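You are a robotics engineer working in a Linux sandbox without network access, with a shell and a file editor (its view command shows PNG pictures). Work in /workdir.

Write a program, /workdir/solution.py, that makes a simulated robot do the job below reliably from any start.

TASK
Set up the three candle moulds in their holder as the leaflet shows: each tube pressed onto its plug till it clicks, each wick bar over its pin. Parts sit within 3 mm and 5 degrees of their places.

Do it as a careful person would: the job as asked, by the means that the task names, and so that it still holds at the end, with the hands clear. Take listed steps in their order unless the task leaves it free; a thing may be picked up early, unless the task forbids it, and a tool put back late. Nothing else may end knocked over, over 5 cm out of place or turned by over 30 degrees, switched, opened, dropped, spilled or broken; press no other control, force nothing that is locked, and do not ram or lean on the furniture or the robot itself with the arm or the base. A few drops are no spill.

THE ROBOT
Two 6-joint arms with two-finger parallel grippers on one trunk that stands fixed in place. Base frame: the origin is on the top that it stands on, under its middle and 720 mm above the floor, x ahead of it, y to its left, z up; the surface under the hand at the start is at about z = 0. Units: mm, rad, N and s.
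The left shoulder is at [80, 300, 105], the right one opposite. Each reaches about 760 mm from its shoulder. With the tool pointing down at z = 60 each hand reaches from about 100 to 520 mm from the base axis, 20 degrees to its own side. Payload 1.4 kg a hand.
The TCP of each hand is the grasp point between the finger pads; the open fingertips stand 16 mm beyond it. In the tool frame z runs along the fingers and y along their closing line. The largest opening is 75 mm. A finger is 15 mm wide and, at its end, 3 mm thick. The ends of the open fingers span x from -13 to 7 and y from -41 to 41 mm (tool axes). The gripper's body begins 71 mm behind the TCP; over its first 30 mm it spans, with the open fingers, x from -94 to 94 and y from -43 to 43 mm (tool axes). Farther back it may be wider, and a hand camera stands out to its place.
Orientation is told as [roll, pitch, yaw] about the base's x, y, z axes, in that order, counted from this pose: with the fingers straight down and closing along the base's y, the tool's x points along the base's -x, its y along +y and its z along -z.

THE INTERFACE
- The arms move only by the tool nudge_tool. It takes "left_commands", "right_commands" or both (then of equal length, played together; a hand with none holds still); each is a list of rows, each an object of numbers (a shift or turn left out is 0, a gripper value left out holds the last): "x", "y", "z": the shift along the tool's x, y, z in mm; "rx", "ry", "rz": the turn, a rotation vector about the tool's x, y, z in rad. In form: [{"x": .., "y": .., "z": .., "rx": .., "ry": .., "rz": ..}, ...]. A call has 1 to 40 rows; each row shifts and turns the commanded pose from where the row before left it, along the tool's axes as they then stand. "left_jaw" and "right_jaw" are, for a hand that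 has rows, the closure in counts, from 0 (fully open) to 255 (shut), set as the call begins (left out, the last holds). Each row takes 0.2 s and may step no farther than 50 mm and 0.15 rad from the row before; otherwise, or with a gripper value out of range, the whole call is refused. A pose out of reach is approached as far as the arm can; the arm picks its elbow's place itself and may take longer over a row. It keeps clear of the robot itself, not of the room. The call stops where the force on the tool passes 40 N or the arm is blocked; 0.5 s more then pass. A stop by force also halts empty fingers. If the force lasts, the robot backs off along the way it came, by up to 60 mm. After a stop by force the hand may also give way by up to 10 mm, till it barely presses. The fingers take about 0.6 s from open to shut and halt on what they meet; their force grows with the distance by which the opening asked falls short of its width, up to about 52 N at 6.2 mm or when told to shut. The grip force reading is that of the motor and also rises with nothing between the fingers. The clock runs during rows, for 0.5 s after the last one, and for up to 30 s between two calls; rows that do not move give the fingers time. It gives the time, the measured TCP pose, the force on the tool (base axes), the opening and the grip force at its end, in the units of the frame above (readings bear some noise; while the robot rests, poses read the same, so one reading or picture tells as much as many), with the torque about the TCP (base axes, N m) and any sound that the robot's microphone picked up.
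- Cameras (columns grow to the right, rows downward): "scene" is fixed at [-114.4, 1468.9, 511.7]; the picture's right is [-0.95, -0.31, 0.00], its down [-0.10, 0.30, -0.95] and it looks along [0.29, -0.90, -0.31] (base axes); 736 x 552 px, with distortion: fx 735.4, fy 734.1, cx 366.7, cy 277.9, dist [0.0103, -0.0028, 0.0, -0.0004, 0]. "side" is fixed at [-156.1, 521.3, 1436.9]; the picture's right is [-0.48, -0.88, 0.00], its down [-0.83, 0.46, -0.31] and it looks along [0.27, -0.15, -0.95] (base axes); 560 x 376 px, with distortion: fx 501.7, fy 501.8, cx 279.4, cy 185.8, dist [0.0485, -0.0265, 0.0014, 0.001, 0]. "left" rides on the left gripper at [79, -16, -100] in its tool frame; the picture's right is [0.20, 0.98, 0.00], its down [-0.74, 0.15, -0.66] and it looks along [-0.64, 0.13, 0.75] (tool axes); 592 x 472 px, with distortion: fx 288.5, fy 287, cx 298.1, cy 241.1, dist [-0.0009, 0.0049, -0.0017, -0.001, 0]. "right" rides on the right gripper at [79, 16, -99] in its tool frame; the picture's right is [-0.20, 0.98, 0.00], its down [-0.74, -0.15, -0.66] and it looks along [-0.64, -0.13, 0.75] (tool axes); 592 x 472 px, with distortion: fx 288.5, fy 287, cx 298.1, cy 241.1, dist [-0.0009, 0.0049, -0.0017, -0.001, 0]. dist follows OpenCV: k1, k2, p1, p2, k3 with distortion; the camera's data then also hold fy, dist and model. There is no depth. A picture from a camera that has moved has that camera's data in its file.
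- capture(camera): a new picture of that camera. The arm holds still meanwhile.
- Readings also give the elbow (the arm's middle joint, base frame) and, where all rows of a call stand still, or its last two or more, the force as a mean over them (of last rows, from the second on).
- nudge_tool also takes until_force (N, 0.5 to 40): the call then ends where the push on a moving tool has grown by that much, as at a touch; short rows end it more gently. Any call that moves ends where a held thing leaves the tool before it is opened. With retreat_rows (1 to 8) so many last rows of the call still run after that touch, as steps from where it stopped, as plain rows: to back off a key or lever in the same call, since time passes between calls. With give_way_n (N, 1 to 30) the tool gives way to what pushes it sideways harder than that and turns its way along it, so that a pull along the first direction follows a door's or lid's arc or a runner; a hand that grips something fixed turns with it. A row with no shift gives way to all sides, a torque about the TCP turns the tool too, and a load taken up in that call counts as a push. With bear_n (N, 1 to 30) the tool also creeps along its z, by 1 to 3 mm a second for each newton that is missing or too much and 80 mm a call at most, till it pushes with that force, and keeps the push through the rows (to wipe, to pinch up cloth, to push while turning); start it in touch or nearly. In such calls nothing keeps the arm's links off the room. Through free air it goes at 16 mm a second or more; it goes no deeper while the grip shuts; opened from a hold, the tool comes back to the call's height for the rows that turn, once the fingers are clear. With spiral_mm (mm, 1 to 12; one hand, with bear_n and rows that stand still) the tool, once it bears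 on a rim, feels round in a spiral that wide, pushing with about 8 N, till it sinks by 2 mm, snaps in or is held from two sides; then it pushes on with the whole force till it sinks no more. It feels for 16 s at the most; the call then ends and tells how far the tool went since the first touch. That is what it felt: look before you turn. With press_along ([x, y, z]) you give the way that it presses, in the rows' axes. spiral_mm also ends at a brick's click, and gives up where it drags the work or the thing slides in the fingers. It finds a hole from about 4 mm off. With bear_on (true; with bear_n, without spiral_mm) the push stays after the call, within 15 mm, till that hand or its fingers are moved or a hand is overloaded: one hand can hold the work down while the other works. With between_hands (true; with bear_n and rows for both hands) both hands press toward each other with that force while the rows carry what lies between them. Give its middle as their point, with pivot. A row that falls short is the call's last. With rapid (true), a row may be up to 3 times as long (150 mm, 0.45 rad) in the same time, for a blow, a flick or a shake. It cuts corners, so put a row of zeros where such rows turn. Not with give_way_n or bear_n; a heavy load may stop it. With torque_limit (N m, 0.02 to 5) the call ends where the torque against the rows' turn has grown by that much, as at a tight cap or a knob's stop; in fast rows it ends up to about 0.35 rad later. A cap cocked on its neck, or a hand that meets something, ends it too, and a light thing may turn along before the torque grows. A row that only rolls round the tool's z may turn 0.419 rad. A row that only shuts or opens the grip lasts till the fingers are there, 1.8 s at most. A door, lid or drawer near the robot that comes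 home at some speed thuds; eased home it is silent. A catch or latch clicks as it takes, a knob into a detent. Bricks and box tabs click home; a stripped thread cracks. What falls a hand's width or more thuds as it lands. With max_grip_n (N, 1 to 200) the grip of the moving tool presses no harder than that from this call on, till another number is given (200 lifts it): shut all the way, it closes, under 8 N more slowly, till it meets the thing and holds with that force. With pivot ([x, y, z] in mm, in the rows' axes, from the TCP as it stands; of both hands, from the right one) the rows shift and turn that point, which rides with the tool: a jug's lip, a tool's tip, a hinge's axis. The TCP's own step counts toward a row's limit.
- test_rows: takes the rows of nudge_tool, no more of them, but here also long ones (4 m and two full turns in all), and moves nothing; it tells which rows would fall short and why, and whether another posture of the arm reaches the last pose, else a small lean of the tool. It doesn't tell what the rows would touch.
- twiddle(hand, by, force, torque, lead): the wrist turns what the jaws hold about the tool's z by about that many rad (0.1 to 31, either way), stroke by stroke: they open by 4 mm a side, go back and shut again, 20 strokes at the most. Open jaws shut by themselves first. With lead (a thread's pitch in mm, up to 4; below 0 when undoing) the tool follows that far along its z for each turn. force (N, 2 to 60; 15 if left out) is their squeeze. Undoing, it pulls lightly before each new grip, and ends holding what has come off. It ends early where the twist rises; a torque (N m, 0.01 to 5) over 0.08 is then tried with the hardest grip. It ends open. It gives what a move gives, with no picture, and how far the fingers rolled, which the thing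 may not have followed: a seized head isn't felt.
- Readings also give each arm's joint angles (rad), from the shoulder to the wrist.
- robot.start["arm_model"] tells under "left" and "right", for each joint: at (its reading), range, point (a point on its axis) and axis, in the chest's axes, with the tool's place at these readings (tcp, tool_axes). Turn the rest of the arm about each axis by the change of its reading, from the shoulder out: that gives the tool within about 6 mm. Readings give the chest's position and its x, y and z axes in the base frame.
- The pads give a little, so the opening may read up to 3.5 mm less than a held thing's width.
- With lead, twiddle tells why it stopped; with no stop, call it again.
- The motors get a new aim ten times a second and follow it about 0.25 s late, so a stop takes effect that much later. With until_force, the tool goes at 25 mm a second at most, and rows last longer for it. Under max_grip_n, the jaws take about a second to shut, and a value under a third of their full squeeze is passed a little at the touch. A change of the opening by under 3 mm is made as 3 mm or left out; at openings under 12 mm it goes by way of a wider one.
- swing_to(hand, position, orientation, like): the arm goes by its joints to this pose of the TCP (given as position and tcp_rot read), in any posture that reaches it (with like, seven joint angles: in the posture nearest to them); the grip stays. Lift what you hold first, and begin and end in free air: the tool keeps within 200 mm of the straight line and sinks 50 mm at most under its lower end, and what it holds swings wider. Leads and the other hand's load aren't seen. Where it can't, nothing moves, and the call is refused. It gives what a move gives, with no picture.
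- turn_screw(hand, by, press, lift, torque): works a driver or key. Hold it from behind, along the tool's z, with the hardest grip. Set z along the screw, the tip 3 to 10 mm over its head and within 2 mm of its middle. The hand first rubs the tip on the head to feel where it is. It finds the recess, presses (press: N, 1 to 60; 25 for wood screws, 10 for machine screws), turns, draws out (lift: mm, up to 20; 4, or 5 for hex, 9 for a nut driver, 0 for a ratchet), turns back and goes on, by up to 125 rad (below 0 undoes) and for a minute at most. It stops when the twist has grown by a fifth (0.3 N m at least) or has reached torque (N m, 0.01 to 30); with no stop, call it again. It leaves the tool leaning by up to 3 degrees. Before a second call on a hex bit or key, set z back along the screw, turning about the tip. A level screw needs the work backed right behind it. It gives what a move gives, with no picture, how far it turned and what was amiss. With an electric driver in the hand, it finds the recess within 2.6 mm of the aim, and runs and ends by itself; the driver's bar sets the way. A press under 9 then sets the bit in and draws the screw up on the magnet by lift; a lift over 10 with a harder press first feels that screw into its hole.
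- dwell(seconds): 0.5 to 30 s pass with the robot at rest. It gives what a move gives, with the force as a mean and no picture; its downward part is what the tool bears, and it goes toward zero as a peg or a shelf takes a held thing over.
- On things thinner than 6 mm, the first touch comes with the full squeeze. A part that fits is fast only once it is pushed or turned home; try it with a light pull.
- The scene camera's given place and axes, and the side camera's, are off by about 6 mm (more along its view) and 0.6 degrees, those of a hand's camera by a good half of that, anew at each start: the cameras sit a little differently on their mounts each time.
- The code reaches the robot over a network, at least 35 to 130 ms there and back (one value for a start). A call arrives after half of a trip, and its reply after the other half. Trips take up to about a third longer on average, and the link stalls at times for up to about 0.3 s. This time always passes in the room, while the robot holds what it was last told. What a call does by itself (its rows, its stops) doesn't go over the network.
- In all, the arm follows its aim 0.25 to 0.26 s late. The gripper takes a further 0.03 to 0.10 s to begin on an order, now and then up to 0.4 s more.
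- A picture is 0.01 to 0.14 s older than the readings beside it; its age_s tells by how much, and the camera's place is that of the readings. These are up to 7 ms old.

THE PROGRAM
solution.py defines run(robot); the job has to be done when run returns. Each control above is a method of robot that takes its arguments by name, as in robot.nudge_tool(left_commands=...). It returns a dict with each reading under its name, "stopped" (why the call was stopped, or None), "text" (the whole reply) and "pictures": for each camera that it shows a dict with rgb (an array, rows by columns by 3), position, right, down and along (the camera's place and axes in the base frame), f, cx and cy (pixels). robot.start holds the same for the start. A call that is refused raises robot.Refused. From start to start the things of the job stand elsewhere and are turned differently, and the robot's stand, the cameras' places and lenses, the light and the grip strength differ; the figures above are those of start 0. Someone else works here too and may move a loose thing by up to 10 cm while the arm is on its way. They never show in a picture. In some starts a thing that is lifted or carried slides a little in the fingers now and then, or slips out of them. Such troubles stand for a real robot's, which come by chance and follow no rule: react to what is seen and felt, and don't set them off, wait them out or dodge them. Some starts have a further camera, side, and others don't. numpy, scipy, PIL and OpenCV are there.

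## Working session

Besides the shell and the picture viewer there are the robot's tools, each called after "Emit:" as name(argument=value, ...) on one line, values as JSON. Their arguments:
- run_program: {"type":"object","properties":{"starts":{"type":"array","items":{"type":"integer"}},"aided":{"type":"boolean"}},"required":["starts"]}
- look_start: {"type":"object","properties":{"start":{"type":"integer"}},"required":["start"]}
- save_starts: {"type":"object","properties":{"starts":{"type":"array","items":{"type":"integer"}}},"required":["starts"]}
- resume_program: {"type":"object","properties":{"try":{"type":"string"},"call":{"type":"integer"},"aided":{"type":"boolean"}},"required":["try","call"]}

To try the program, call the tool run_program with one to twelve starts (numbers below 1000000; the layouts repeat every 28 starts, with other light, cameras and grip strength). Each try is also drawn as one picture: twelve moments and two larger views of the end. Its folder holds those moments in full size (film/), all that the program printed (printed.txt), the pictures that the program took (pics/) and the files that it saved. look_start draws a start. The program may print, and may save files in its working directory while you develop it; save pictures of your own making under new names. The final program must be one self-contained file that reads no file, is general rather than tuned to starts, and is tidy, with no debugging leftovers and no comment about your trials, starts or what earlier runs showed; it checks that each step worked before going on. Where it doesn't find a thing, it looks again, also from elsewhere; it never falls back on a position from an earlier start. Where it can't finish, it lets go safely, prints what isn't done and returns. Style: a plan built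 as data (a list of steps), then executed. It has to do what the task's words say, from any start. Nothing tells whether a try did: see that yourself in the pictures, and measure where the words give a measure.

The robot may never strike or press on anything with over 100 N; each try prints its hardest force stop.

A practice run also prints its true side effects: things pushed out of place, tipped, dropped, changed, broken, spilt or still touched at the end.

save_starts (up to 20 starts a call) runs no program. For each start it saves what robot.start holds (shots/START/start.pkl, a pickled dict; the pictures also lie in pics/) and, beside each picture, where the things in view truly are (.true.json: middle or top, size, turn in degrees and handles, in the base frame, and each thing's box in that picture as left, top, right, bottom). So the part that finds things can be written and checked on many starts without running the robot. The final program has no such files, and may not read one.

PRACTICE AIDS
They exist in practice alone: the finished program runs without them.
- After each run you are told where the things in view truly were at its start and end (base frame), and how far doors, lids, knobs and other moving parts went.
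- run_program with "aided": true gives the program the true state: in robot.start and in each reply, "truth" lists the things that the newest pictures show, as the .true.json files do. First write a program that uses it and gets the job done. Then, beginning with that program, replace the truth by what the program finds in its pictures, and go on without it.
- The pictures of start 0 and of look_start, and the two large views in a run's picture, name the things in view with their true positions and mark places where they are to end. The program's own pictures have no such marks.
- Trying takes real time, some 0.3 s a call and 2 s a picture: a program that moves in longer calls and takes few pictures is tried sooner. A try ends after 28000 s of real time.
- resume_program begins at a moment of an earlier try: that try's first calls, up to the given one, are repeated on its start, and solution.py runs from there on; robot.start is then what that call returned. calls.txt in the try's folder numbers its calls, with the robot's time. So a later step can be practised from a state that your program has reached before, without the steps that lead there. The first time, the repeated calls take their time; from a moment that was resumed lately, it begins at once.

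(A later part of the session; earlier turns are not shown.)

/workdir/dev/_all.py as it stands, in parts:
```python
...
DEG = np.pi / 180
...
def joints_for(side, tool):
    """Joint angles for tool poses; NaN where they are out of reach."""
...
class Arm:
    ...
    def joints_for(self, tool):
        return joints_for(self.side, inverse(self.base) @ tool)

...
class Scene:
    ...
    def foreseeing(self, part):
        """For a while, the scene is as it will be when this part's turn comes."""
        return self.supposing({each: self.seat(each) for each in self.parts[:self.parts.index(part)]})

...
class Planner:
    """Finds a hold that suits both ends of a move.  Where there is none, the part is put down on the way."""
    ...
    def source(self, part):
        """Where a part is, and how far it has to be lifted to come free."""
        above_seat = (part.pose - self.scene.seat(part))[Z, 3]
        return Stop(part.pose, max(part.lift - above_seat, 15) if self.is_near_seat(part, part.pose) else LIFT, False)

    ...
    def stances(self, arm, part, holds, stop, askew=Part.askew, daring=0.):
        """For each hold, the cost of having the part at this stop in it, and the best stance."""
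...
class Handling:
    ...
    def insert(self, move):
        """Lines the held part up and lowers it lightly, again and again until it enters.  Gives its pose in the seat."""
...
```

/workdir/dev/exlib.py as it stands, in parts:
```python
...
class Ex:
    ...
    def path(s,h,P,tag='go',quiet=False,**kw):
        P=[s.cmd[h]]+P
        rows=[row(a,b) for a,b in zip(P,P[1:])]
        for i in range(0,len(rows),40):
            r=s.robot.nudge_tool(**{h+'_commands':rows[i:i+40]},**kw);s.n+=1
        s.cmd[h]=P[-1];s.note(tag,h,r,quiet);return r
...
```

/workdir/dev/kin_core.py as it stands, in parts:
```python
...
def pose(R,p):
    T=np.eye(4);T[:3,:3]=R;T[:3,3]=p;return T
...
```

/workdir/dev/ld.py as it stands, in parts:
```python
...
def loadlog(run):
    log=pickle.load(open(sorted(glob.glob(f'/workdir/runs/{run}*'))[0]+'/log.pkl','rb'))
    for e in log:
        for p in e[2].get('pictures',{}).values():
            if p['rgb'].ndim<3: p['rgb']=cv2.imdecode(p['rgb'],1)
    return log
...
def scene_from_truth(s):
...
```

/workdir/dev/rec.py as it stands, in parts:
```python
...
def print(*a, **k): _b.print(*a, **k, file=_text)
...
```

```bash
cd /workdir && cat src/j_*.py src/k_*.py
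```

```text
# ---------------------------------------------------------------- taking and placing parts

NEARLY_KNOWN = np.array([4, 4, 2, .006, .006, .05])
IN_HAND = np.array([3, .4, 3, .008, .05, .008])
SLID = np.array([6, .5, 6, .02, .2, .02])
IN_SEAT = np.array([2, 2, 3, .04, .04, .1])
FEELERS = [(0, 0)] * 3 + [(radius * np.cos(2.4 * k), radius * np.sin(2.4 * k)) for k in range(13) for radius in [.5 * (k + 2) ** .5]]
ROCKING = np.array([turn(Z, angle) @ turn(X, min(1, angle / 1.5, (10 - angle) / 3) * 2.5 * DEG) @ turn(Z, -angle)
                    for angle in np.linspace(0, 10, 61)])  # a tilt that goes round, under which a disc centres itself in a hole


def mm_deg(pose):  #DBG
    return untwist(pose) * [1, 1, 1, 57.3, 57.3, 57.3]  #DBG


class Handling:
    """Fine moves go by the latest picture, so that what is left of an arm's errors cancels out."""

    def __init__(self, survey):
        self.survey, self.scene, self.planner = survey, survey.scene, Planner(survey.scene)
        self.last_stand = {}  # for each part, the arm that last let go of it, and its posture afterwards

    def see(self, shot, thing, pose, spread=NEARLY_KNOWN, about=None):
        """Where a shot shows a thing, or a stack, that should be close to this pose."""
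        held = shot.arm.held
        others = self.scene.solids(getattr(thing, 'things', [thing])) + (held.solids_at(shot.tool @ held.grip) if held else [])
        frame = shift(*(pose if about is None else about)[:3, 3])
        fit = shot.best_fit(thing, pose, spread, others, frame)
        print('    see', thing.name, round(fit.support, 2), round(fit.merit, 1), mm_deg(inverse(frame) @ fit.pose @ inverse(pose) @ frame))  #DBG
        if not fit.is_good:
            raise Trouble(f'the {thing.name} is not seen where it should be')
        return fit.pose

    def see_held(self, shot):
        """Finds how the part sits between the fingers."""
        part = shot.arm.held
        for spread in (IN_HAND, SLID):
            fit = shot.best_fit(part, shot.tool @ part.grip, spread, self.scene.solids(), shot.tool)
            print('    held', part.name, round(fit.support, 2), round(fit.merit, 1), mm_deg(inverse(shot.tool) @ fit.pose @ inverse(part.grip)))  #DBG
            if fit.is_good:
                part.grip = inverse(shot.tool) @ fit.pose
                return
        raise Trouble(f'the {part.name} is not seen in the hand')

    def grasp(self, part, move):
        """Closes the fingers on a part.  If it is not where it was, they draw back and it counts as lost."""
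        scene, arm, pose, hold = self.scene, move.arm, move.source.pose, move.source.askew @ move.hold
        spread = IN_SEAT if self.planner.is_near_seat(part, pose) else NEARLY_KNOWN
        ready = pose @ hold @ shift(z=-part.back_off)
        scene.travel(arm, arm.joints_for(ready))
        arm.heard = ''
        arm.set_jaws(move.source.opening)
        try:
            for gap in (18, 0):
                pose = self.see(scene.shoot(arm), part, pose, spread)
                if stray(part, move.source.pose, pose) > 20:
                    raise Trouble(f'the {part.name} has moved')
                arm.go_straight(pose @ hold @ shift(z=-gap))
                arm.settle(pose @ hold @ shift(z=-gap), 1.5)
            arm.set_jaws(0)
            print('    opening', arm.opening, 'grip', arm.robot.log[-1][2][arm.name + '_gripper_force'])  #DBG
            if not max(move.width - 5, 1) < arm.opening < move.width + 2:
                raise Trouble(f'the fingers have missed the {part.name}')
        except Trouble:
            arm.set_jaws(move.source.opening)
            arm.go_straight(ready)
            self.survey.lose(part, pose[:3, 3], scene.shoot(arm))
            raise
        arm.held, arm.held_width, part.grip = part, arm.opening, inverse(move.hold)
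        part.grip[[X, Z], 3] = (inverse(arm.tool) @ pose @ move.source.askew)[[X, Z], 3]

    def carry(self, arm, stops):
        """Takes the held part to over one of these stops.  If it slides in the fingers, the move is made to suit."""
        part, move = arm.held, None
        for _ in range(4):
            self.see_held(self.scene.shoot(arm))
            if move and stray(part, part.grip, inverse(move.hold)) < 5:
                return move
            move = self.planner.move_as_held(arm, stops)
            self.scene.travel(arm, arm.joints_for(shift(z=move.stop.lift) @ move.target.pose @ move.hold))
        raise Trouble(f'the {part.name} keeps sliding in the fingers')

    def let_go(self, move, pose):
        arm, part = move.arm, move.arm.held
        part.pose = pose
        arm.release(move.target.opening)
        arm.go_straight(arm.tool @ shift(z=-part.back_off))
        self.last_stand[part] = arm, arm.joints

    def put_down(self, move):
        arm, part = move.arm, move.arm.held
        goal = move.target.pose @ inverse(part.grip)
        arm.go_straight(shift(z=7) @ goal)
        arm.settle(shift(z=7) @ goal, 1.5)
        arm.go_straight(shift(z=-1.5) @ goal, 4., learn=False)
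        self.let_go(move, part.rested(arm.tool @ part.grip))

    def bring(self, part, goals):
        """Takes a part, by way of the table if need be, until it hangs over one of these stops."""
        for _ in range(5):
            move = self.planner.next_move(part, goals)
            if not self.planner.is_near_seat(part, part.pose):
                self.survey.inspect(part, move.arm, move.arm.joints_for(move.source.pose @ move.hold @ shift(z=-55)))
                move = self.planner.next_move(part, goals)
            print(len(self.scene.robot.log), 'move', part.name, move.arm.name, 'w', move.width, 'hold', move.hold[:3, 3], round(np.arcsin(-move.hold[2, 0]) / DEG), 'from', part.pose[:3, 3], 'to', move.stop.pose[:3, 3], move.stop.is_seat, self.planner.debug)  #DBG
            lift, stop = self.planner.source(part).lift, move.stop
            self.grasp(part, move)
            move.arm.go_straight(shift(z=lift) @ move.arm.tool, 18.)
            move = self.carry(move.arm, [stop])
            if any(stop is goal for goal in goals):
                return move
            self.put_down(move)
        raise Trouble(f'the {part.name} does not get to its place')

    def set_aside(self, part):
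        with contextlib.suppress(NoWay):
            self.put_down(self.bring(part, self.planner.open_stops(part)))

    def keep_within_reach(self, part):
        """Moves a part into the open if it would be hard to take once the parts before it stand in the holder."""
        self.survey.search()
        with self.scene.foreseeing(part):
            later = self.planner.effort(part)
        if later > 14 and self.planner.effort(part) < later - 4:
            self.set_aside(part)

    def uncover(self, part):
        """Moves the loose parts away that keep the fingers from this one."""
        scene, effort = self.scene, self.planner.effort(part)
        near = [other for other in scene.parts if other is not part and not other.is_seated and apart(other.pose, part.pose) < 170]
        near.sort(key=lambda other: apart(other.pose, part.pose))
        for count in range(1, len(near) + 1) if effort > 25 else ():
            with scene.supposing(dict.fromkeys(near[:count])):
                helps = self.planner.effort(part) < effort - 10
            if helps:
                for other in near[:count]:
                    self.set_aside(other)
                return

    def insert(self, move):
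        """Lines the held part up and lowers it lightly, again and again until it enters.  Gives its pose in the seat."""
        arm, part = move.arm, move.arm.held
        seat, seen = shift(z=-part.release) @ move.target.pose, self.scene.holder.pose
        for offset in FEELERS:
            arm.go_straight(shift(*offset, part.entry + 6) @ seat @ inverse(part.grip), 15.)
            shot = self.scene.shoot(arm)
            self.see_held(shot)
            seen = self.see(shot, part.base, seen, about=seat @ part.tip)
            seat = shift(*(seen @ part.seat @ part.tip - seat @ part.tip)[:3, 3]) @ seat
            goal = shift(*offset) @ seat @ inverse(part.grip)
            arm.settle(shift(z=part.entry + 5) @ goal, .8, part.grip @ part.tip)
            print('    hover', (arm.tool @ part.grip @ part.tip - seat @ part.tip)[:3, 3])  #DBG
            arm.go_straight(shift(z=part.entry - 6) @ goal, 3., learn=False)
            print(len(self.scene.robot.log), '   tap', np.round(offset, 1), (arm.tool @ part.grip @ part.tip - seat @ part.tip)[:3, 3], 'entry', part.entry, arm.force)  #DBG
            if height(arm, seat) < part.entry - 2.5:
                return shift(*offset) @ seat
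        raise Trouble(f'the {part.name} does not go in')

    def lower(self, arm, seat):
        """Lowers the held part into its seat.  If it catches on the way, it is eased up and set down a little aside."""
        part = arm.held
        goal, hold = shift(z=part.release - 1.5) @ seat, inverse(part.grip)
        for offset in FEELERS[2:8]:
            arm.go_straight(shift(*offset) @ goal @ hold, 4., learn=False)
            print('    down', (arm.tool @ part.grip - seat)[:3, 3], arm.force)  #DBG
            if part.ledge:
                arm.go_through(goal @ ROCKING @ hold, 6., learn=False)
                print('    down rocked', (arm.tool @ part.grip - seat)[:3, 3], arm.force)  #DBG
            if height(arm, seat) < part.release + 1.9:
                return
            arm.go_straight(shift(z=height(arm, seat) - part.release + 4) @ goal @ hold, 4., learn=False)

    def press(self, move, seat):
        """Aims below the seat by as much as the joints give under a growing force along the tube, and lets go after the click."""
        arm, tube = move.arm, move.arm.held
        joints = arm.joints_for(shift(z=-height(arm, seat)) @ arm.tool)
        rest, give = arm.read_joints(joints), arm.give(joints, seat[:3, 3])
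        mm_per_newton = apart(*arm.frames(np.array([joints, joints + give]))[5])
        step = min(4, 17 / mm_per_newton)
        with contextlib.suppress(Trouble):
            for force in np.arange(step, min(41, 105 / mm_per_newton), step):
                is_last = 'snap' in arm.heard
                arm.send(np.linspace(arm.aim, rest + force * give, 5)[1:])
                print(len(self.scene.robot.log), '   press', round(force), mm_deg(inverse(shift(*seat[:3, 3])) @ arm.tool @ arm.held.grip @ inverse(seat) @ shift(*seat[:3, 3])), arm.force, arm.heard)  #DBG
                if is_last or length(arm.force) > 33:
                    break
        arm.send(np.linspace(arm.aim, rest, 8)[1:])
        tube.presses, tube.has_clicked = tube.presses + 1, tube.has_clicked or 'snap' in arm.heard
        self.let_go(move, shift(z=0 if tube.has_clicked else 2.5) @ self.scene.seat(tube))

    def check(self, part, *shots):
        """Makes sure that a part sits well on its base; in doubt it is looked at from elsewhere too."""
        scene, offsets = self.scene, []
        part.pose = scene.seat(part)
        for shot in itertools.chain(shots, (self.survey.look_at(part, *self.last_stand[part]) for _ in range(3))):
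            with contextlib.suppress(Trouble):
                seat = self.see(shot, part.base, scene.holder.pose, about=part.pose) @ part.seat
                offsets.append(untwist(inverse(seat) @ self.see(shot, part, seat, IN_SEAT)))
                print('  check', part.name, mm_deg(twist(offsets[-1])))  #DBG
                if part.sits_well(np.median(offsets, 0)):
                    part.is_seated = True
                    return
        part.upset()
        if offsets:
            part.pose, part.is_seated = part.pose @ twist(np.median(offsets, 0)), False
        else:
            self.survey.lose(part, part.pose[:3, 3], shot)
        raise Trouble(f'the {part.name} does not sit as it should')

    def install(self, part):
        """Puts a plug or a bar in its place."""
        self.survey.search()
        self.uncover(part)
        move = self.bring(part, [self.planner.seat(part)])
        self.lower(move.arm, self.insert(move))
        self.let_go(move, self.scene.seat(part))
        self.check(part, self.scene.shoot(move.arm))

    def install_tube(self, tube):
        """Sets a tube on its plug and presses it.  If it does not click, it is gripped from above and pressed again."""
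        self.survey.search()
        for _ in range(3):
            if tube.presses or stray(tube, tube.pose, self.scene.seat(tube)) < 8:
                move = self.planner.move_to_press(tube)
                self.grasp(tube, move)
                self.press(move, self.scene.seat(tube))
            else:
                self.uncover(tube)
                move = self.bring(tube, [self.planner.seat(tube)])
                self.press(move, self.insert(move))
            if tube.has_clicked:
                return self.check(tube, self.scene.shoot(move.arm))
        self.check(tube, self.scene.shoot(move.arm))

    def confirm(self, bar):
        """Looks at a finished mould once more, and puts its bar right if it has been disturbed."""
        if bar.is_seated:
            self.check(bar)
        else:
            self.install(bar)

    def clear_hands(self):
        for arm in sorted(self.scene.arms, key=lambda arm: arm.is_home):
            self.scene.send_home(arm)

    def empty_hands(self):
        """After trouble: what is still held is put on the table, and what has fallen counts as lost."""
        for arm in self.scene.arms:
            if arm.held:
                arm.note(self.scene.robot.dwell(seconds=2))
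                if not arm.has_dropped:
                    self.unload(arm)
            if arm.held:
                part, arm.held = arm.held, None
                part.upset()
                self.survey.lose(part, (arm.tool @ part.grip)[:3, 3])
                arm.set_jaws(arm.held_width + 10)

    def unload(self, arm):
        scene, part = self.scene, arm.held
        with contextlib.suppress(Trouble):
            self.see_held(scene.shoot(arm))
        if self.planner.is_near_seat(part, arm.tool @ part.grip) and height(arm, scene.seat(part)) < part.lift:
            arm.go_straight(shift(z=part.lift - height(arm, scene.seat(part))) @ arm.tool)
        as_it_hangs = part.resting(twist(untwist(arm.tool @ part.grip) * [0, 0, 0, 1, 1, 1]))
        for rests in (part.rests, [as_it_hangs]):
            with contextlib.suppress(NoWay):
                move = self.planner.move_as_held(arm, sum(self.planner.table_stops(part, rests), []))
                scene.travel(arm, arm.joints_for(shift(z=move.stop.lift) @ move.target.pose @ move.hold))
                with contextlib.suppress(Trouble):
                    self.see_held(scene.shoot(arm))
                if rests is not part.rests:
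                    part.upset()
                return self.put_down(move)
        raise Trouble(f'the {part.name} cannot be put down')


def height(arm, seat):
    """How far the held part is above a pose."""
    return (arm.tool @ arm.held.grip - seat)[Z, 3]


def stray(part, a, b):
    """By how much two poses of a part differ, at its worst point."""
    points = part.hull() if not part.is_round else np.outer([part.hull()[:, Z].min(), part.hull()[:, Z].max()], np.eye(3)[Z])
    return length(apply(a, points) - apply(b, points)).max()


# ---------------------------------------------------------------- the job

Step = namedtuple('Step', 'aim action arguments tries')


def make_plan(survey, handling):
    """The leaflet's order: first the plugs, then the tubes, then the bars."""
    scene = survey.scene
    return [
        Step('raise the hands', survey.raise_hands, (), 2),
        Step('find the holder', survey.look_round, (), 2),
        *[Step(f'calibrate the {arm.name} arm', survey.study_holder, (arm,), 2) for arm in scene.arms],
        Step('find the parts', survey.survey_table, (), 3),
        *[Step(f'keep the {part.name} within reach', handling.keep_within_reach, (part,), 5) for part in scene.parts],
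        *[Step(f'put the {plug.name} into its pocket', handling.install, (plug,), 8) for plug in scene.plugs],
        *[Step(f'press the {tube.name} onto its plug', handling.install_tube, (tube,), 8) for tube in scene.tubes],
        *[Step(f'lay the {bar.name} over its pin', handling.install, (bar,), 8) for bar in scene.bars],
        *[Step(f'check the {bar.mould.name} mould', handling.confirm, (bar,), 6) for bar in scene.bars],
        Step('move the hands clear', handling.clear_hands, (), 3),
    ]


def succeeds(step, handling):
    """Tries a step, each time with empty hands, until it works or its tries are used up."""
    for _ in range(step.tries):
        try:
            handling.empty_hands()
            step.action(*step.arguments)
            return True
        except (Trouble, handling.scene.robot.Refused, np.linalg.LinAlgError) as trouble:
            print(len(handling.scene.robot.log), end=' ')  #DBG
            print(f'Trouble in the step "{step.aim}": {trouble}')
    return False


def run(robot):
    survey = Survey(Scene(robot))
    handling = Handling(survey)
    plan = make_plan(survey, handling)
    while plan and succeeds(plan[0], handling):
        plan.pop(0)
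    if plan:
        succeeds(plan[-1], handling)
        print('Not done:', '; '.join(step.aim for step in plan[:-1] or plan))
    else:
        print('The three moulds are set up.')
```

```bash
cd /workdir && cat runs/019_start26/dbg.txt | cut -c1-220 | head -150; ls runs/019_start26; cat dev/ed.py; cat dev/ld.py
```

```text
    inspect stout plug [('stout plug', 0.93), ('middle plug', 0.65), ('slim plug', 0.51)] [-0.94 -0.84]
60 move stout plug right w 3.0 hold [ 0.  0. 52.] 10 from [ 255.76 -159.32    0.  ] to [206.91 -29.35  14.  ] True (12, 12)
    see stout plug 0.87 16.3 [ 0.03 -0.1   0.23 -0.21  0.07 -0.  ]
    see stout plug 0.9 18.3 [ 0.25 -0.57  0.2  -0.04  0.   -0.  ]
    opening 2.2 grip 53.1
    held stout plug 0.87 14.1 [ 1.02 -0.06 -0.33 -0.01 -0.38  0.  ]
    held stout plug 0.76 10.6 [-0.43 -0.05  0.25 -0.02  0.56  0.  ]
    held stout plug 0.82 12.5 [ 0.32 -0.07 -0.3  -0.1  -0.21  0.02]
    see holder 0.98 23.0 [-1.41  0.8   0.37 -0.13 -0.07  0.05]
    hover [ 0.17 -0.02 13.61]
75    tap [0 0] [-1.68  0.28  1.14] entry 8.0 [ 1.4 -1.1  0.5]
    down [-0.29 -0.67  0.64] [0.3 2.1 4.9]
    down rocked [-0.67  1.13  0.78] [1.8 2.8 2.4]
    see holder 0.98 25.6 [-1.03  0.58  0.51 -0.19 -0.08  0.1 ]
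    see stout plug 0.92 14.8 [-0.88  0.99  0.68  0.21  0.94 -0.  ]
  check stout plug [-0.88  1.    0.68  0.21  0.94  0.  ]
    inspect middle plug [('middle plug', 0.87), ('slim plug', 0.66)] [-1.01 -1.58]
83 move middle plug right w 3.0 hold [  0.   0. 102.] 70 from [686.81   7.45   0.  ] to [ 320. -160.    0.] False (25, 13)
    see middle plug 0.9 5.7 [-6.07  0.7  -0.   -0.06 -0.08 -0.  ]
    see middle plug 0.87 8.5 [ 1.47  1.59 -1.69  0.25  0.04 -0.  ]
    opening 2.5 grip 53.8
    held middle plug 0.71 6.7 [-1.32 -0.1   3.33  0.01  0.62 -0.02]
    held middle plug 0.68 6.1 [-0.06  0.14  0.34  0.    0.27 -0.04]
    inspect middle plug [('middle plug', 0.92), ('slim plug', 0.61)] [0.45 0.23]
104 move middle plug right w 3.0 hold [ 0.  0. 82.] 10 from [ 323.12 -157.73    0.  ] to [296.91 -29.11  14.  ] True (13, 13)
    see middle plug 0.92 17.8 [ 0.46 -0.32 -0.2  -0.35  0.05 -0.  ]
    see middle plug 0.92 18.8 [-0.46  0.61  0.26  0.13 -0.09 -0.  ]
    opening 2.2 grip 53.4
    held middle plug 0.84 13.4 [-0.28 -0.07  0.58  0.02  0.42 -0.  ]
    held middle plug 0.86 14.0 [ 0.07  0.02 -0.05  0.04 -0.04 -0.01]
    held middle plug 0.88 14.6 [-0.11 -0.02 -0.07 -0.03  0.18  0.01]
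    see holder 1.0 17.2 [-0.8  -0.07  0.13 -0.12  0.13 -0.04]
    hover [ 0.26  0.24 13.56]
122    tap [0 0] [-1.06 -0.95  0.85] entry 8.0 [ 0.8 -0.1  2.1]
    down [-1.   -0.67 -0.28] [0.8 1.1 3.9]
    down rocked [ 0.21 -0.14  0.2 ] [2.8 2.7 1.9]
    see holder 1.0 20.0 [-1.32  0.55  0.12 -0.08  0.04  0.01]
    see middle plug 0.94 15.6 [ 0.02 -0.79  1.07  0.06  1.33 -0.  ]
  check middle plug [ 0.02 -0.79  1.07  0.06  1.33  0.  ]
    inspect slim plug [('slim plug', 0.86)] [ 0.17 -0.47]
130 move slim plug left w 3.0 hold [  0.   0. 112.] 30 from [462.87 103.85   0.  ] to [381.9  -28.88  14.  ] True (15, 15)
    see slim plug 0.81 14.1 [-0.    0.54 -0.03  0.27  0.12 -0.  ]
    see slim plug 0.82 15.4 [ 0.14  0.09 -0.57  0.17  0.02 -0.  ]
    opening 2.5 grip 53.1
    held slim plug 0.77 11.9 [ 0.96  0.02 -0.49 -0.03 -0.51  0.02]
    held slim plug 0.82 13.2 [ 1.89 -0.25 -0.7  -0.14 -1.21  0.08]
    held slim plug 0.84 13.8 [-1.06 -0.03  0.2   0.07  0.85 -0.04]
    see holder 0.92 8.0 [ 0.61  1.29 -0.97  0.14  0.14  0.01]
    hover [ 3.83 -5.16 18.55]
153    tap [0 0] [-1.02  0.27  1.08] entry 8.0 [ 1.7 -2.7 -1.3]
    down [0.41 0.28 0.19] [-0.5  0.1  3.1]
    down rocked [ 0.5  -0.5   0.32] [-2.6  3.5 -1.3]
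    see holder 1.0 9.3 [-0.3   0.07  0.05  0.15  0.22 -0.01]
    see slim plug 0.84 11.9 [-1.27  0.2   1.78 -0.06  1.55  0.  ]
  check slim plug [-1.28  0.21  1.78 -0.06  1.55 -0.  ]
    inspect stout tube [('stout tube', 0.88), ('middle tube', 0.56), ('slim tube', 0.51)] [-2.74  0.95]
161 move stout tube left w 56.0 hold [-3.24  0.   17.35] 54 from [135.78  46.45  28.  ] to [ 320. -160.   35.] False (31, 19)
    see stout tube 0.86 11.0 [-0.81 -0.64  1.21 -0.    0.2  -0.3 ]
    see stout tube 0.88 10.2 [-0.13 -0.4   0.31 -0.    0.07  0.01]
    opening 54.9 grip 53.2
    held stout tube 0.98 9.6 [-0.   -0.09  0.49 -0.   -0.54  0.02]
    held stout tube 0.95 9.1 [-0.28 -0.01  0.5  -0.12  0.05  0.16]
    inspect stout tube [('stout tube', 0.94)] [-0.43  0.69]
183 move stout tube right w 56.0 hold [-0.97  0.   18.88] 14 from [ 318.5  -161.56   35.  ] to [206.91 -29.35  62.  ] True (12, 12)
    see stout tube 0.96 19.7 [-0.06  0.05  0.39 -0.15 -0.1  -0.  ]
    see stout tube 0.9 19.5 [ 0.44 -0.98 -0.09  0.07  0.06  0.  ]
    opening 54.0 grip 53.3
    held stout tube 0.91 16.0 [ 0.52  0.07 -0.25  0.41  0.23 -0.1 ]
    held stout tube 0.9 15.9 [ 0.03  0.04  0.09  0.2  -0.06 -0.05]
    held stout tube 0.92 16.4 [-0.04 -0.03  0.09 -0.09  0.12  0.02]
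    see stout plug 0.87 32.5 [-2.57  1.74  0.34  0.05  0.11  0.06]
    hover [-0.08 -0.78 13.96]
206    tap [0 0] [-0.77  0.1   3.89] entry 10.0 [0.2 0.3 0.5]
207    press 4 [-1.04 -0.32  1.32 -0.2   0.2  -0.07] [-0.2  1.   6. ] 
208    press 8 [-1.14 -0.54  0.94 -0.26  0.21 -0.07] [-0.9 -1.2  6.5] 
209    press 12 [-1.19 -0.75  0.77 -0.29  0.33 -0.04] [ 0.  -0.3 10.3] 
210    press 16 [-1.63 -0.75  0.4  -0.27  0.44 -0.01] [ 0.6  0.4 14.9] 
211    press 20 [-2.25 -0.73 -1.04 -0.43  0.57 -0.04] [-1.  -2.  17.3] snap
212    press 24 [-1.8  -1.49 -1.32 -0.42  0.63 -0.2 ] [-1.2 -0.8 20.9] snap
    see stout plug 0.89 29.9 [-0.53  0.81  0.39  0.03 -0.06 -0.16]
    see stout tube 0.99 20.7 [-0.65  0.43  0.39  0.17  0.06  0.  ]
  check stout tube [-0.65  0.43  0.39  0.17  0.06  0.  ]
216 Trouble in the step "press the middle tube onto its plug": the right hand finds no place to look from
216 Trouble in the step "press the middle tube onto its plug": the right hand finds no place to look from
216 Trouble in the step "press the middle tube onto its plug": the right hand finds no place to look from
216 Trouble in the step "press the middle tube onto its plug": the right hand finds no place to look from
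216 Trouble in the step "press the middle tube onto its plug": the right hand finds no place to look from
216 Trouble in the step "press the middle tube onto its plug": the right hand finds no place to look from
    inspect middle tube [('middle tube', 0.85), ('slim tube', 0.57)] [-1.37  1.53]
218 move middle tube right w 46.0 hold [2.68 0.   2.97] -42 from [-111.32   85.76   23.  ] to [ 280. -180.   50.] False (28, 12)
    see middle tube 0.98 17.6 [ 1.86  1.    3.46  0.08 -0.05 -0.28]
    see middle tube 0.88 18.4 [ 0.1  -0.44 -0.37 -0.01  0.   -0.  ]
    opening 44.7 grip 52.9
231 Trouble in the step "press the middle tube onto its plug": the right arm was stopped: out of reach
    held middle tube 0.92 21.1 [ 0.2  -0.02 -0.26  0.04 -0.73  0.04]
233 Trouble in the step "press the middle tube onto its plug": the middle tube cannot be put down
    held middle tube 0.9 20.3 [-0.   -0.02 -0.01 -0.    0.03 -0.  ]
235 Trouble in the step "move the hands clear": the middle tube cannot be put down
    held middle tube 0.9 20.3 [ 0.02  0.01 -0.   -0.01  0.05 -0.01]
237 Trouble in the step "move the hands clear": the middle tube cannot be put down
    held middle tube 0.9 20.3 [-0.05 -0.01 -0.02  0.02 -0.03  0.02]
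239 Trouble in the step "move the hands clear": the middle tube cannot be put down
Not done: press the middle tube onto its plug; press the slim tube onto its plug; lay the long bar over its pin; lay the middle bar over its pin; lay the short bar over its pin; check the stout mould; check the middle mo
calls.txt
dbg.txt
film
film.png
log.pkl
pics
printed.txt
solution.py
def sub(p,old,new,n=1):
    p='/workdir/src/'+p;s=open(p).read()
    assert s.count(old)==n,(p,s.count(old),old)
    open(p,'w').write(s.replace(old,new))
def block(p,start,end,new):
    p='/workdir/src/'+p;s=open(p).read()
    a=s.index(start);b=s.index(end,a+1) if end else len(s)
    open(p,'w').write(s[:a]+new+s[b:])
import glob,os,pickle,json,sys,time
_src=''.join(open(f).read() for f in sorted(glob.glob('/workdir/src/*.py')))
open('/workdir/dev/_all.py','w').write(_src)
import _all as S
from _all import *
np.set_printoptions(precision=2,suppress=True,linewidth=180)
STARTS=[s for s in sorted(int(x) for x in os.listdir('/workdir/shots')) if os.path.exists(f'/workdir/shots/{s}/start.pkl')]
def start(s): return pickle.load(open(f'/workdir/shots/{s}/start.pkl','rb'))
def truth(s):
    t={}
    for f in glob.glob(f'/workdir/shots/{s}/pics/000_*.true.json'):
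        for x in json.load(open(f))['things']: t[x['name']]=x
    return t
def save(f,im): cv2.imwrite(f,np.ascontiguousarray(im[...,::-1]))
def sheet(ims,cols,w=None):
    ims=list(ims)
    if w: ims=[cv2.resize(i,(w,int(i.shape[0]*w/i.shape[1])),interpolation=cv2.INTER_AREA if w<i.shape[1] else cv2.INTER_CUBIC) for i in ims]
    H=max(i.shape[0] for i in ims);W=max(i.shape[1] for i in ims)
    ims=[cv2.copyMakeBorder(i,0,H-i.shape[0],0,W-i.shape[1],0) for i in ims]
    while len(ims)%cols: ims.append(np.zeros_like(ims[0]))
    return np.vstack([np.hstack(ims[i:i+cols]) for i in range(0,len(ims),cols)])
def label(im,t):
    im=np.ascontiguousarray(im);cv2.putText(im,str(t),(3,16),0,.55,(0,0,0),3);cv2.putText(im,str(t),(3,16),0,.55,(255,255,0),1);return im
def loadlog(run):
    log=pickle.load(open(sorted(glob.glob(f'/workdir/runs/{run}*'))[0]+'/log.pkl','rb'))
    for e in log:
        for p in e[2].get('pictures',{}).values():
            if p['rgb'].ndim<3: p['rgb']=cv2.imdecode(p['rgb'],1)
    return log
class End(BaseException): pass
class Replay:
    class Refused(Exception): pass
    def __init__(s,run,stop=10**9): s.log=loadlog(run);s.start=s.log[0][2];s.i=0;s.stop=stop;s.truth=s.start.get('truth')
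    def __getattr__(s,name):
        def call(**kw):
            s.i+=1
            if s.i>=min(len(s.log),s.stop): raise End()
            n,k,r=s.log[s.i]
            if n!=name or set(k)!=set(kw): print('replay diverged at',s.i,n,list(k),name,list(kw));raise End()
            return r
        return call
def overlay(shot,items,k=2,mask=True):
    im=cv2.resize(shot.rgb,None,fx=k,fy=k,interpolation=cv2.INTER_CUBIC)
    if mask: cv2.drawContours(im,[c*k for c in cv2.findContours(shot.free,cv2.RETR_LIST,cv2.CHAIN_APPROX_NONE)[0]],-1,(0,0,255),1)
    for thing,pose,*rest in items:
        sm=shot.visible_edges(thing,pose,rest[0] if rest else ())
        for u in shot.project(apply(pose,sm[:,0])): cv2.circle(im,tuple(np.round((u+.5)*k-.5).astype(int).tolist()),1 if k>1 else 0,(0,255,255),-1)
    return im
class Still:
    def __init__(s,log): s.start=log[0][2];s.reply=None
    def capture(s,camera): return s.reply
def shots_from(run):
    """scene, survey with all the pictures of a logged run, not yet calibrated"""
    log=loadlog(run);robot=Still(log);scene=Scene(robot);sv=Survey(scene)
    for i,(n,k,r) in enumerate(log[1:],1):
        if n=='capture':
            robot.reply=r;arm=[a for a in scene.arms if a.name==k['camera']]
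            sv.shots.append(scene.shoot(arm[0] if arm else k['camera']));sv.shots[-1].call=i
        elif 'left_position' in r:
            for a in scene.arms: a.note(r)
    return scene,sv
def calibrated(run,n=99):
    scene,sv=shots_from(run);c=sv.calibration;sv.shots=sv.shots[:n]
    allshots=sv.shots;sv.shots=[s for s in allshots if not s.arm]+[s for a in scene.arms for s in [s for s in allshots if s.arm is a][:4]]
    for a in scene.arms: c.fit_mount(a,sv.shots_of(a))
    sv.find_furniture();sv.shots=allshots
    for a in scene.arms:
        for sh in sv.shots_of(a): c.sight_holder(sh)
        c.review(a)
    sv.find_furniture()
    for a in scene.arms: sv.choose_home(a)
    return scene,sv
TN={'slim plug':'slim mould plug','middle plug':'middle mould plug','stout plug':'stout mould plug','slim tube':'slim mould tube','middle tube':'middle mould tube','stout tube':'stout mould tube','short bar':'short wick bar','middle bar':'middle wick bar','long bar':'long wick bar'}
def scene_from_layout(run):
    d=pickle.load(open(f'/workdir/runs/{run}/layout.pkl','rb'));s=int(run.split('start')[1])
    scene=Scene(Still([(0,0,start(s))]))
    for t in [scene.holder,scene.leaflet]+scene.parts: t.pose=d[t.name]
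    scene.table=Solid(*d['table']);scene.walls=[Solid(*w) for w in d['walls']]
    sv=Survey(scene)
    for a in scene.arms: sv.choose_home(a)
    return scene
def true_pose(part,x):
    c=x['centre'];yaw=x['yaw']*DEG
    if isinstance(part,Tube): return shift(c[0],c[1])@turn(Z,yaw)@part.rests[int(x['tilt']>45)]
    return shift(c[0],c[1])@turn(Z,yaw)
def scene_from_truth(s):
    h=pickle.load(open('/workdir/dev/holders.pkl','rb'))[s];t=truth(s)
    if s==19: h=shift(372,186)@turn(Z,45*DEG)
    if s in (5,7,12,21): h=shift(*h[:2,3])@turn(Z,47*DEG)
    if s==3: h=shift(*h[:2,3])@turn(Z,-2*DEG)
    if s==6: h=shift(281,-254)@turn(Z,90*DEG)
    scene=Scene(Still([(0,0,start(s))]));scene.holder.pose=h
    scene.leaflet.pose=shift(*t['leaflet']['centre'][:2])@turn(Z,t['leaflet']['yaw']*DEG) if 'leaflet' in t else h@shift(200,-310)@turn(Z,np.pi)
    scene.table=box((-620,-447,-50),(611,397,0)).at(h);scene.walls=[box((-2e3,y,-1e3),(2e3,y+500,2e3)).at(h) for y in (-447-530,397+30)]
    for p in scene.parts: p.pose=true_pose(p,t[TN[p.name]])
    sv=Survey(scene)
    for a in scene.arms: sv.choose_home(a)
    return scene
LAYOUTS=[s for s in STARTS if s not in (28,29)]
_h=Holder();_pl=[Plug(m,_h) for m in MOULDS];_tb=[Tube(p) for p in _pl];_br=[Bar(p,t) for p,t in zip(_pl,_tb)]
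THINGS={(t.name,False):t for t in _pl+_tb+_br};THINGS.update({(t.base.name,True):t.base for t in _pl+_tb+_br})
def load_cases(*runs): return [c for r in runs or ('*',) for f in sorted(glob.glob(f'/workdir/cases/{r}.pkl')) for c in pickle.load(open(f,'rb'))]
def case_shot(c):
    k=c['shot'];s=Shot(dict(rgb=cv2.imdecode(c['png'],1),f=k['focal'][0],fy=k['focal'][1],cx=k['centre'][0],cy=k['centre'][1],dist=k['distortion']),k['pose'])
    s.free=cv2.imdecode(c['free'],0);s.tool=k['tool'];s.opening=k['opening'];s.arm=True
    return s,THINGS[c['name'],c['stack']],[Solid(*o) for o in c['others']]
def case_pic(c,pose,text='',w=560,k=2):
    s,t,o=case_shot(c);im=cv2.resize(s.rgb,None,fx=k,fy=k,interpolation=cv2.INTER_CUBIC);px=s.project(apply(pose,s.visible_edges(t,pose,o)[:,0]))
    for u in px: cv2.circle(im,tuple(np.round((u+.5)*k-.5).astype(int).tolist()),1,(0,255,255),-1)
    if len(px):
        mid=(px.min(0)+px.max(0))/2;r=int(max(np.ptp(px,axis=0).max()/2+25,70)*k);im=cv2.getRectSubPix(im,(2*r,2*r),tuple((mid*k).tolist()))
    return label(cv2.resize(im,(w,w),interpolation=cv2.INTER_AREA if im.shape[0]>w else cv2.INTER_CUBIC),f"{c['run'][4:]} {c['call']} {c['name']} {text}")
def load_finds(*runs): return [c for r in runs or ('*',) for f in sorted(glob.glob(f'/workdir/finds/{r}.pkl')) for c in pickle.load(open(f,'rb'))]
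def find_case(c):
    scene=Scene(Still([(0,0,start(0))]));sv=Survey(scene);scene.table=Solid(*c['table']);sv.clue=c['clue']
    for t in [scene.holder,scene.leaflet]+scene.parts:
        t.pose,t.is_seated,up=c['state'][t.name]
        if up: t.upset()
    for x in c['shots']:
        k=x['shot'];s=Shot(dict(rgb=cv2.imdecode(x['png'],1),f=k['focal'][0],fy=k['focal'][1],cx=k['centre'][0],cy=k['centre'][1],dist=k['distortion']),k['pose'])
        s.free=cv2.imdecode(x['free'],0);s.tool=k['tool'];s.opening=k['opening'];s.arm=scene.arms[0];sv.shots.append(s)
    return scene,sv
```

```bash
cd /workdir && cat > /tmp/a.py <<'E'
import sys;sys.path.insert(0,'dev')
from ld import *
log=loadlog('019_start26')
for i in range(216,240):
    n,k,r=log[i]
    print(i,n,{a:(len(b) if isinstance(b,list) else b) for a,b in k.items()},r.get('right_position'),r.get('right_tcp_rot'),np.array(r.get('right_joint angles',[0]))/DEG)
print(log[231][2]['text'])
print(log[231][1])
E
python3 /tmp/a.py
```

```text
216 nudge_tool {'right_commands': 33} [-225.6, 20.4, 221.5] [1.201, -0.356, 0.002] [147.99  -3.09   0.   112.99  21.2  148.91 105.02]
217 capture {'camera': 'right'} None None [0.]
218 nudge_tool {'right_commands': 14} [-147.0, 65.1, 79.3] [0.005, -0.89, 1.089] [132.7   18.11   0.   101.81  37.13 136.88  60.1 ]
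219 nudge_tool {'right_commands': 5, 'right_jaw': 17} [-147.1, 65.5, 79.5] [0.003, -0.892, 1.094] [132.7   18.11   0.   101.81  36.9  136.88  59.7 ]
220 capture {'camera': 'right'} None None [0.]
221 nudge_tool {'right_commands': 6} [-130.8, 89.2, 56.7] [-0.009, -0.895, 1.1] [128.57  20.68   0.   104.11  28.48 135.62  54.49]
222 nudge_tool {'right_commands': 3} [-130.1, 89.4, 52.9] [-0.012, -0.888, 1.098] [128.4   21.31   0.   103.99  28.59 135.28  54.77]
223 nudge_tool {'right_commands': 4} [-131.4, 91.6, 54.5] [-0.007, -0.883, 1.098] [128.23  21.49   0.   103.3   28.71 134.87  54.37]
224 capture {'camera': 'right'} None None [0.]
225 nudge_tool {'right_commands': 5} [-126.6, 100.1, 45.7] [-0.007, -0.888, 1.093] [127.02  22.8    0.   103.82  25.9  134.59  53.11]
226 nudge_tool {'right_commands': 4} [-126.1, 100.5, 45.5] [-0.007, -0.888, 1.093] [126.91  22.8    0.   103.88  25.73 134.59  53.  ]
227 nudge_tool {'right_commands': 4} [-126.0, 100.4, 45.4] [-0.009, -0.888, 1.093] [126.91  22.8    0.   103.88  25.73 134.59  53.  ]
228 nudge_tool {'right_commands': 4} [-124.9, 98.9, 43.1] [-0.017, -0.88, 1.105] [126.8   22.8    0.   104.22  25.78 134.19  52.71]
229 nudge_tool {'right_commands': 5, 'right_jaw': 255} [-125.2, 99.1, 42.9] [-0.017, -0.88, 1.105] [126.8   22.92   0.   104.22  25.61 134.19  52.71]
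230 nudge_tool {'right_commands': 5} [-125.2, 99.1, 42.9] [-0.017, -0.88, 1.105] [126.8   22.92   0.   104.22  25.73 134.19  52.71]
231 dwell {'seconds': 2} [-125.2, 99.1, 42.9] [-0.017, -0.88, 1.105] [126.8   22.92   0.   104.22  25.73 134.19  52.71]
232 capture {'camera': 'right'} None None [0.]
233 dwell {'seconds': 2} [-125.2, 99.5, 43.0] [-0.019, -0.881, 1.106] [126.8   22.98   0.   103.99  25.73 134.3   52.71]
234 capture {'camera': 'right'} None None [0.]
235 dwell {'seconds': 2} [-125.2, 99.7, 43.0] [-0.019, -0.881, 1.106] [126.8   22.98   0.   103.99  25.78 134.3   52.71]
236 capture {'camera': 'right'} None None [0.]
237 dwell {'seconds': 2} [-125.3, 100.0, 43.0] [-0.021, -0.881, 1.106] [126.8   23.09   0.   103.88  25.78 134.3   52.71]
238 capture {'camera': 'right'} None None [0.]Traceback (most recent call last):
  File "/tmp/a.py", line 5, in <module>
    n,k,r=log[i]
          ~~~^^^
IndexError: list index out of range
```

View /workdir/runs/019_start26/film.png

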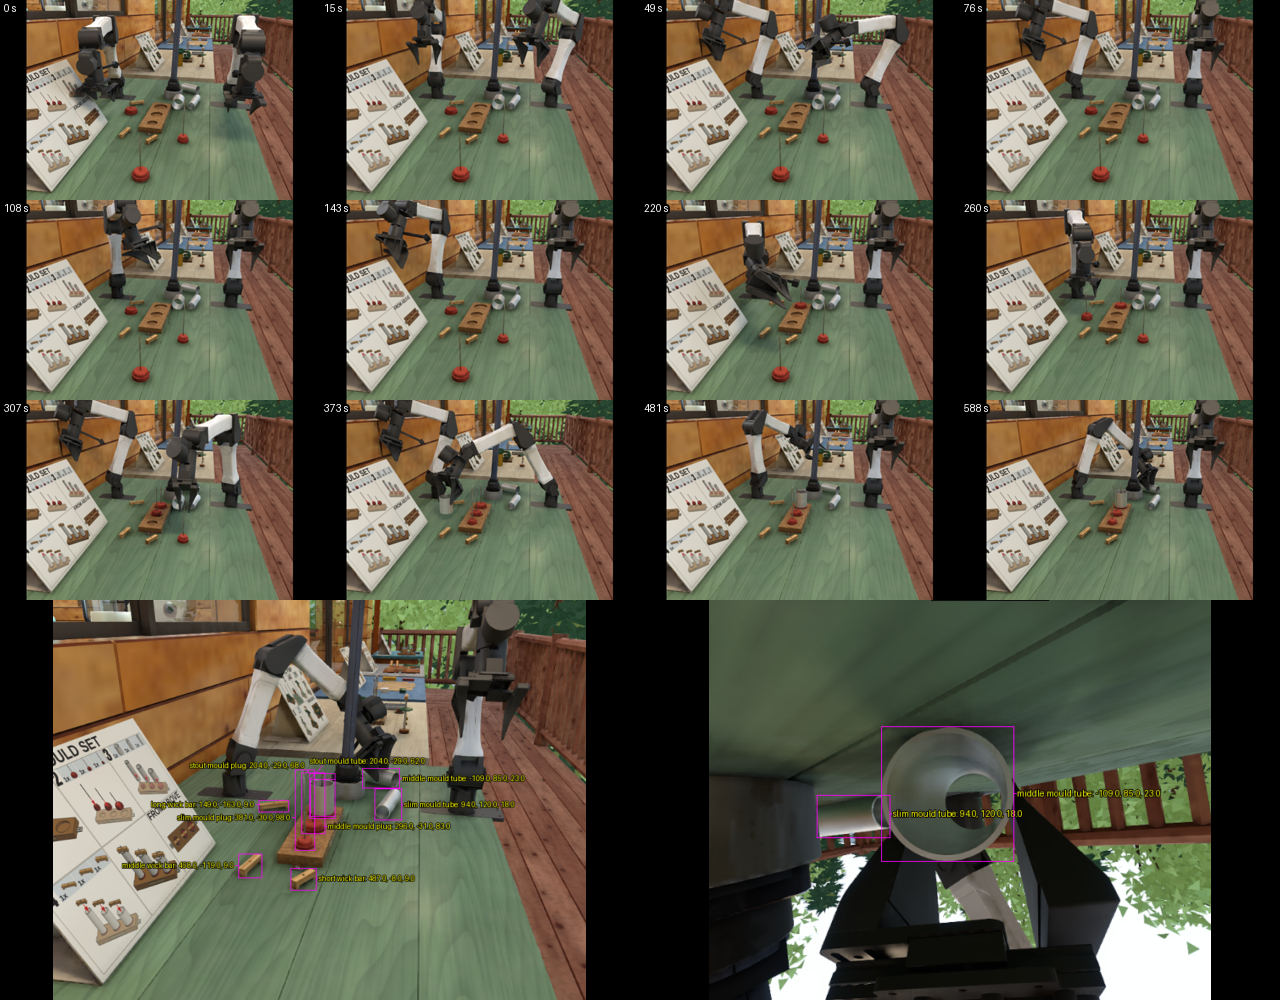

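```bash
cd /workdir && cat > /tmp/a.py <<'E'
import sys;sys.path.insert(0,'dev')
from ld import *
log=loadlog('019_start26')
print(log[230][2]['text'][:1200])
print(np.array([list(r.values()) for r in log[230][1]['right_commands']]))
print(log[229][2]['text'][:600])
scene=scene_from_truth(26)
pl=Planner(scene)
t=scene.tubes[1]
print(t.pose)
with scene.foreseeing(t):
  for arm in scene.arms:
    c,st=pl.stances(arm,t,t.holds,pl.source(t))
    tot=c+t.holds.costs
    for k in np.argsort(tot)[:6]:
        tool=st[k].pose@t.holds.poses[k]
        print(arm.name,round(tot[k],1),round(c[k],1),t.holds.poses[k][:3,3],round(np.arcsin(-t.holds.poses[k][2,0])/DEG),arm.joints_for(tool)/DEG,tool[:3,2])
E
python3 /tmp/a.py; grep -n "keeps\|out of reach" -r runs/*/dbg.txt | cut -c1-200 | head -20
```

```text
clock: 501.4
left_position: [251.2, 300.2, 238.7]
left_tcp_rot: [-0.002, -0.461, -0.002]
left_ft_force: [1.5, -1.0, 0.3]
left_torque: [-0.01, -0.02, 0.04]
left_opening: 74.9
left_gripper_force: 0.0
left_joint angles: [-0.002, -0.44, 0.0, 1.71, 1.41, 1.569, -0.003]
left_elbow: [-32.0, 300.0, 344.0]
right_position: [-125.2, 99.1, 42.9]
right_tcp_rot: [-0.017, -0.88, 1.105]
right_ft_force: [0.6, -2.5, 1.1]
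right_torque: [-0.06, 0.08, -0.03]
right_opening: 44.7
right_gripper_force: 53.2
right_joint angles: [2.213, 0.4, 0.0, 1.819, 0.449, 2.342, 0.92]
right_elbow: [-13.1, -201.9, 347.9]
right hand out of reach, approached as far as the arm can: row 1 (row 1: the arm would meet the robot's body; short by 24.0 mm and 0.035 rad)
right joints allow a turn about the tool's z of: [0.0, -3.142]
chest position: [-0.0, -0.1, 105.1]
chest axes: [[1.0, 0.0, 0.0], [0.0, 1.0, 0.0], [0.0, 0.0, 1.0]]
[[-20.19   2.74 -14.67  -0.01  -0.01   0.02]
 [ -9.93  -0.6   -8.41  -0.    -0.     0.  ]
 [ -9.92  -0.48  -8.4   -0.    -0.     0.  ]
 [ -3.5   -0.21  -2.97  -0.    -0.     0.  ]
 [  0.     0.    -0.     0.    -0.    -0.  ]]
clock: 500.7
left_position: [251.2, 300.2, 238.7]
left_tcp_rot: [-0.002, -0.461, -0.002]
left_ft_force: [-0.3, 0.0, -0.5]
left_mean force: [0.52, -0.7, 0.31]
left_torque: [0.03, -0.03, 0.03]
left_opening: 74.9
left_gripper_force: 0.1
left_joint angles: [-0.002, -0.44, 0.0, 1.71, 1.41, 1.569, -0.003]
left_elbow: [-32.0, 300.0, 344.0]
right_position: [-125.2, 99.1, 42.9]
right_tcp_rot: [-0.017, -0.88, 1.105]
right_ft_force: [1.9, -2.7, 2.0]
right_mean force: [1.32, -1.8, 1.44]
right_torque: [-0.08, 0.09, 0.02]
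right_opening: 44.7
right_gripper_force: 52.9
right_joint angles: [2.213, 0.4, 0.0, 1.
[[  -0.      0.87   -0.5  -110.  ]
 [  -0.     -0.5    -0.87   84.  ]
 [  -1.      0.      0.     23.  ]
 [   0.      0.      0.      1.  ]]
left 3.1 3.1 [3.96 0.   0.56] -82 [127.76   6.88 119.56  45.33  90.69   7.74] [-0.07 -0.12 -0.99]
left 3.2 3.2 [3.85 0.   1.1 ] -74 [128.46  -0.28 127.48  36.66  91.95   8.25] [-0.14 -0.24 -0.96]
left 3.2 3.2 [3.65 0.   1.63] -66 [129.3   -7.24 135.4   27.81  93.42   8.67] [-0.2  -0.35 -0.91]
left 3.4 3.1 [ 3.96  0.   10.56] -82 [128.04   4.81 121.87  45.08  90.72   8.01] [-0.07 -0.12 -0.99]
left 3.4 3.1 [ 4.  0. 10.] -90 [127.42  12.18 114.16  53.36  89.6    7.42] [-0. -0. -1.]
left 3.4 3.4 [4. 0. 0.] -90 [127.18  14.19 111.62  53.89  89.6    7.18] [-0. -0. -1.]
right 3.4 3.4 [2.68 0.   2.97] -42 [126.22  21.38 109.41  24.94 132.48  56.86] [ 0.37  0.64 -0.67]
right 3.6 3.4 [ 2.68  0.   12.97] -42 [127.65  20.83 110.02  26.09 133.05  58.64] [ 0.37  0.64 -0.67]
right 3.9 3.1 [ 3.06  0.   32.57] -50 [127.44  20.78 106.5   34.67 126.04  61.68] [ 0.32  0.56 -0.77]
right 3.9 3.4 [ 2.68  0.   22.97] -42 [129.11  20.35 110.54  27.33 133.61  60.5 ] [ 0.37  0.64 -0.67]
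right 4.1 3.4 [ 2.68  0.   32.97] -42 [130.59  19.92 110.97  28.66 134.14  62.42] [ 0.37  0.64 -0.67]
right 4.6 3.8 [-3.24  0.   32.35] 54 [ 136.6    23.82  113.47   32.83  124.54 -106.33] [ 0.29  0.51 -0.81]
runs/018_start17/dbg.txt:215:394 Trouble in the step "move the hands clear": the right arm was stopped: out of reach
runs/019_start25/dbg.txt:135:329 Trouble in the step "press the slim tube onto its plug": the left arm was stopped: out of reach
runs/019_start26/dbg.txt:94:231 Trouble in the step "press the middle tube onto its plug": the right arm was stopped: out of reach
```

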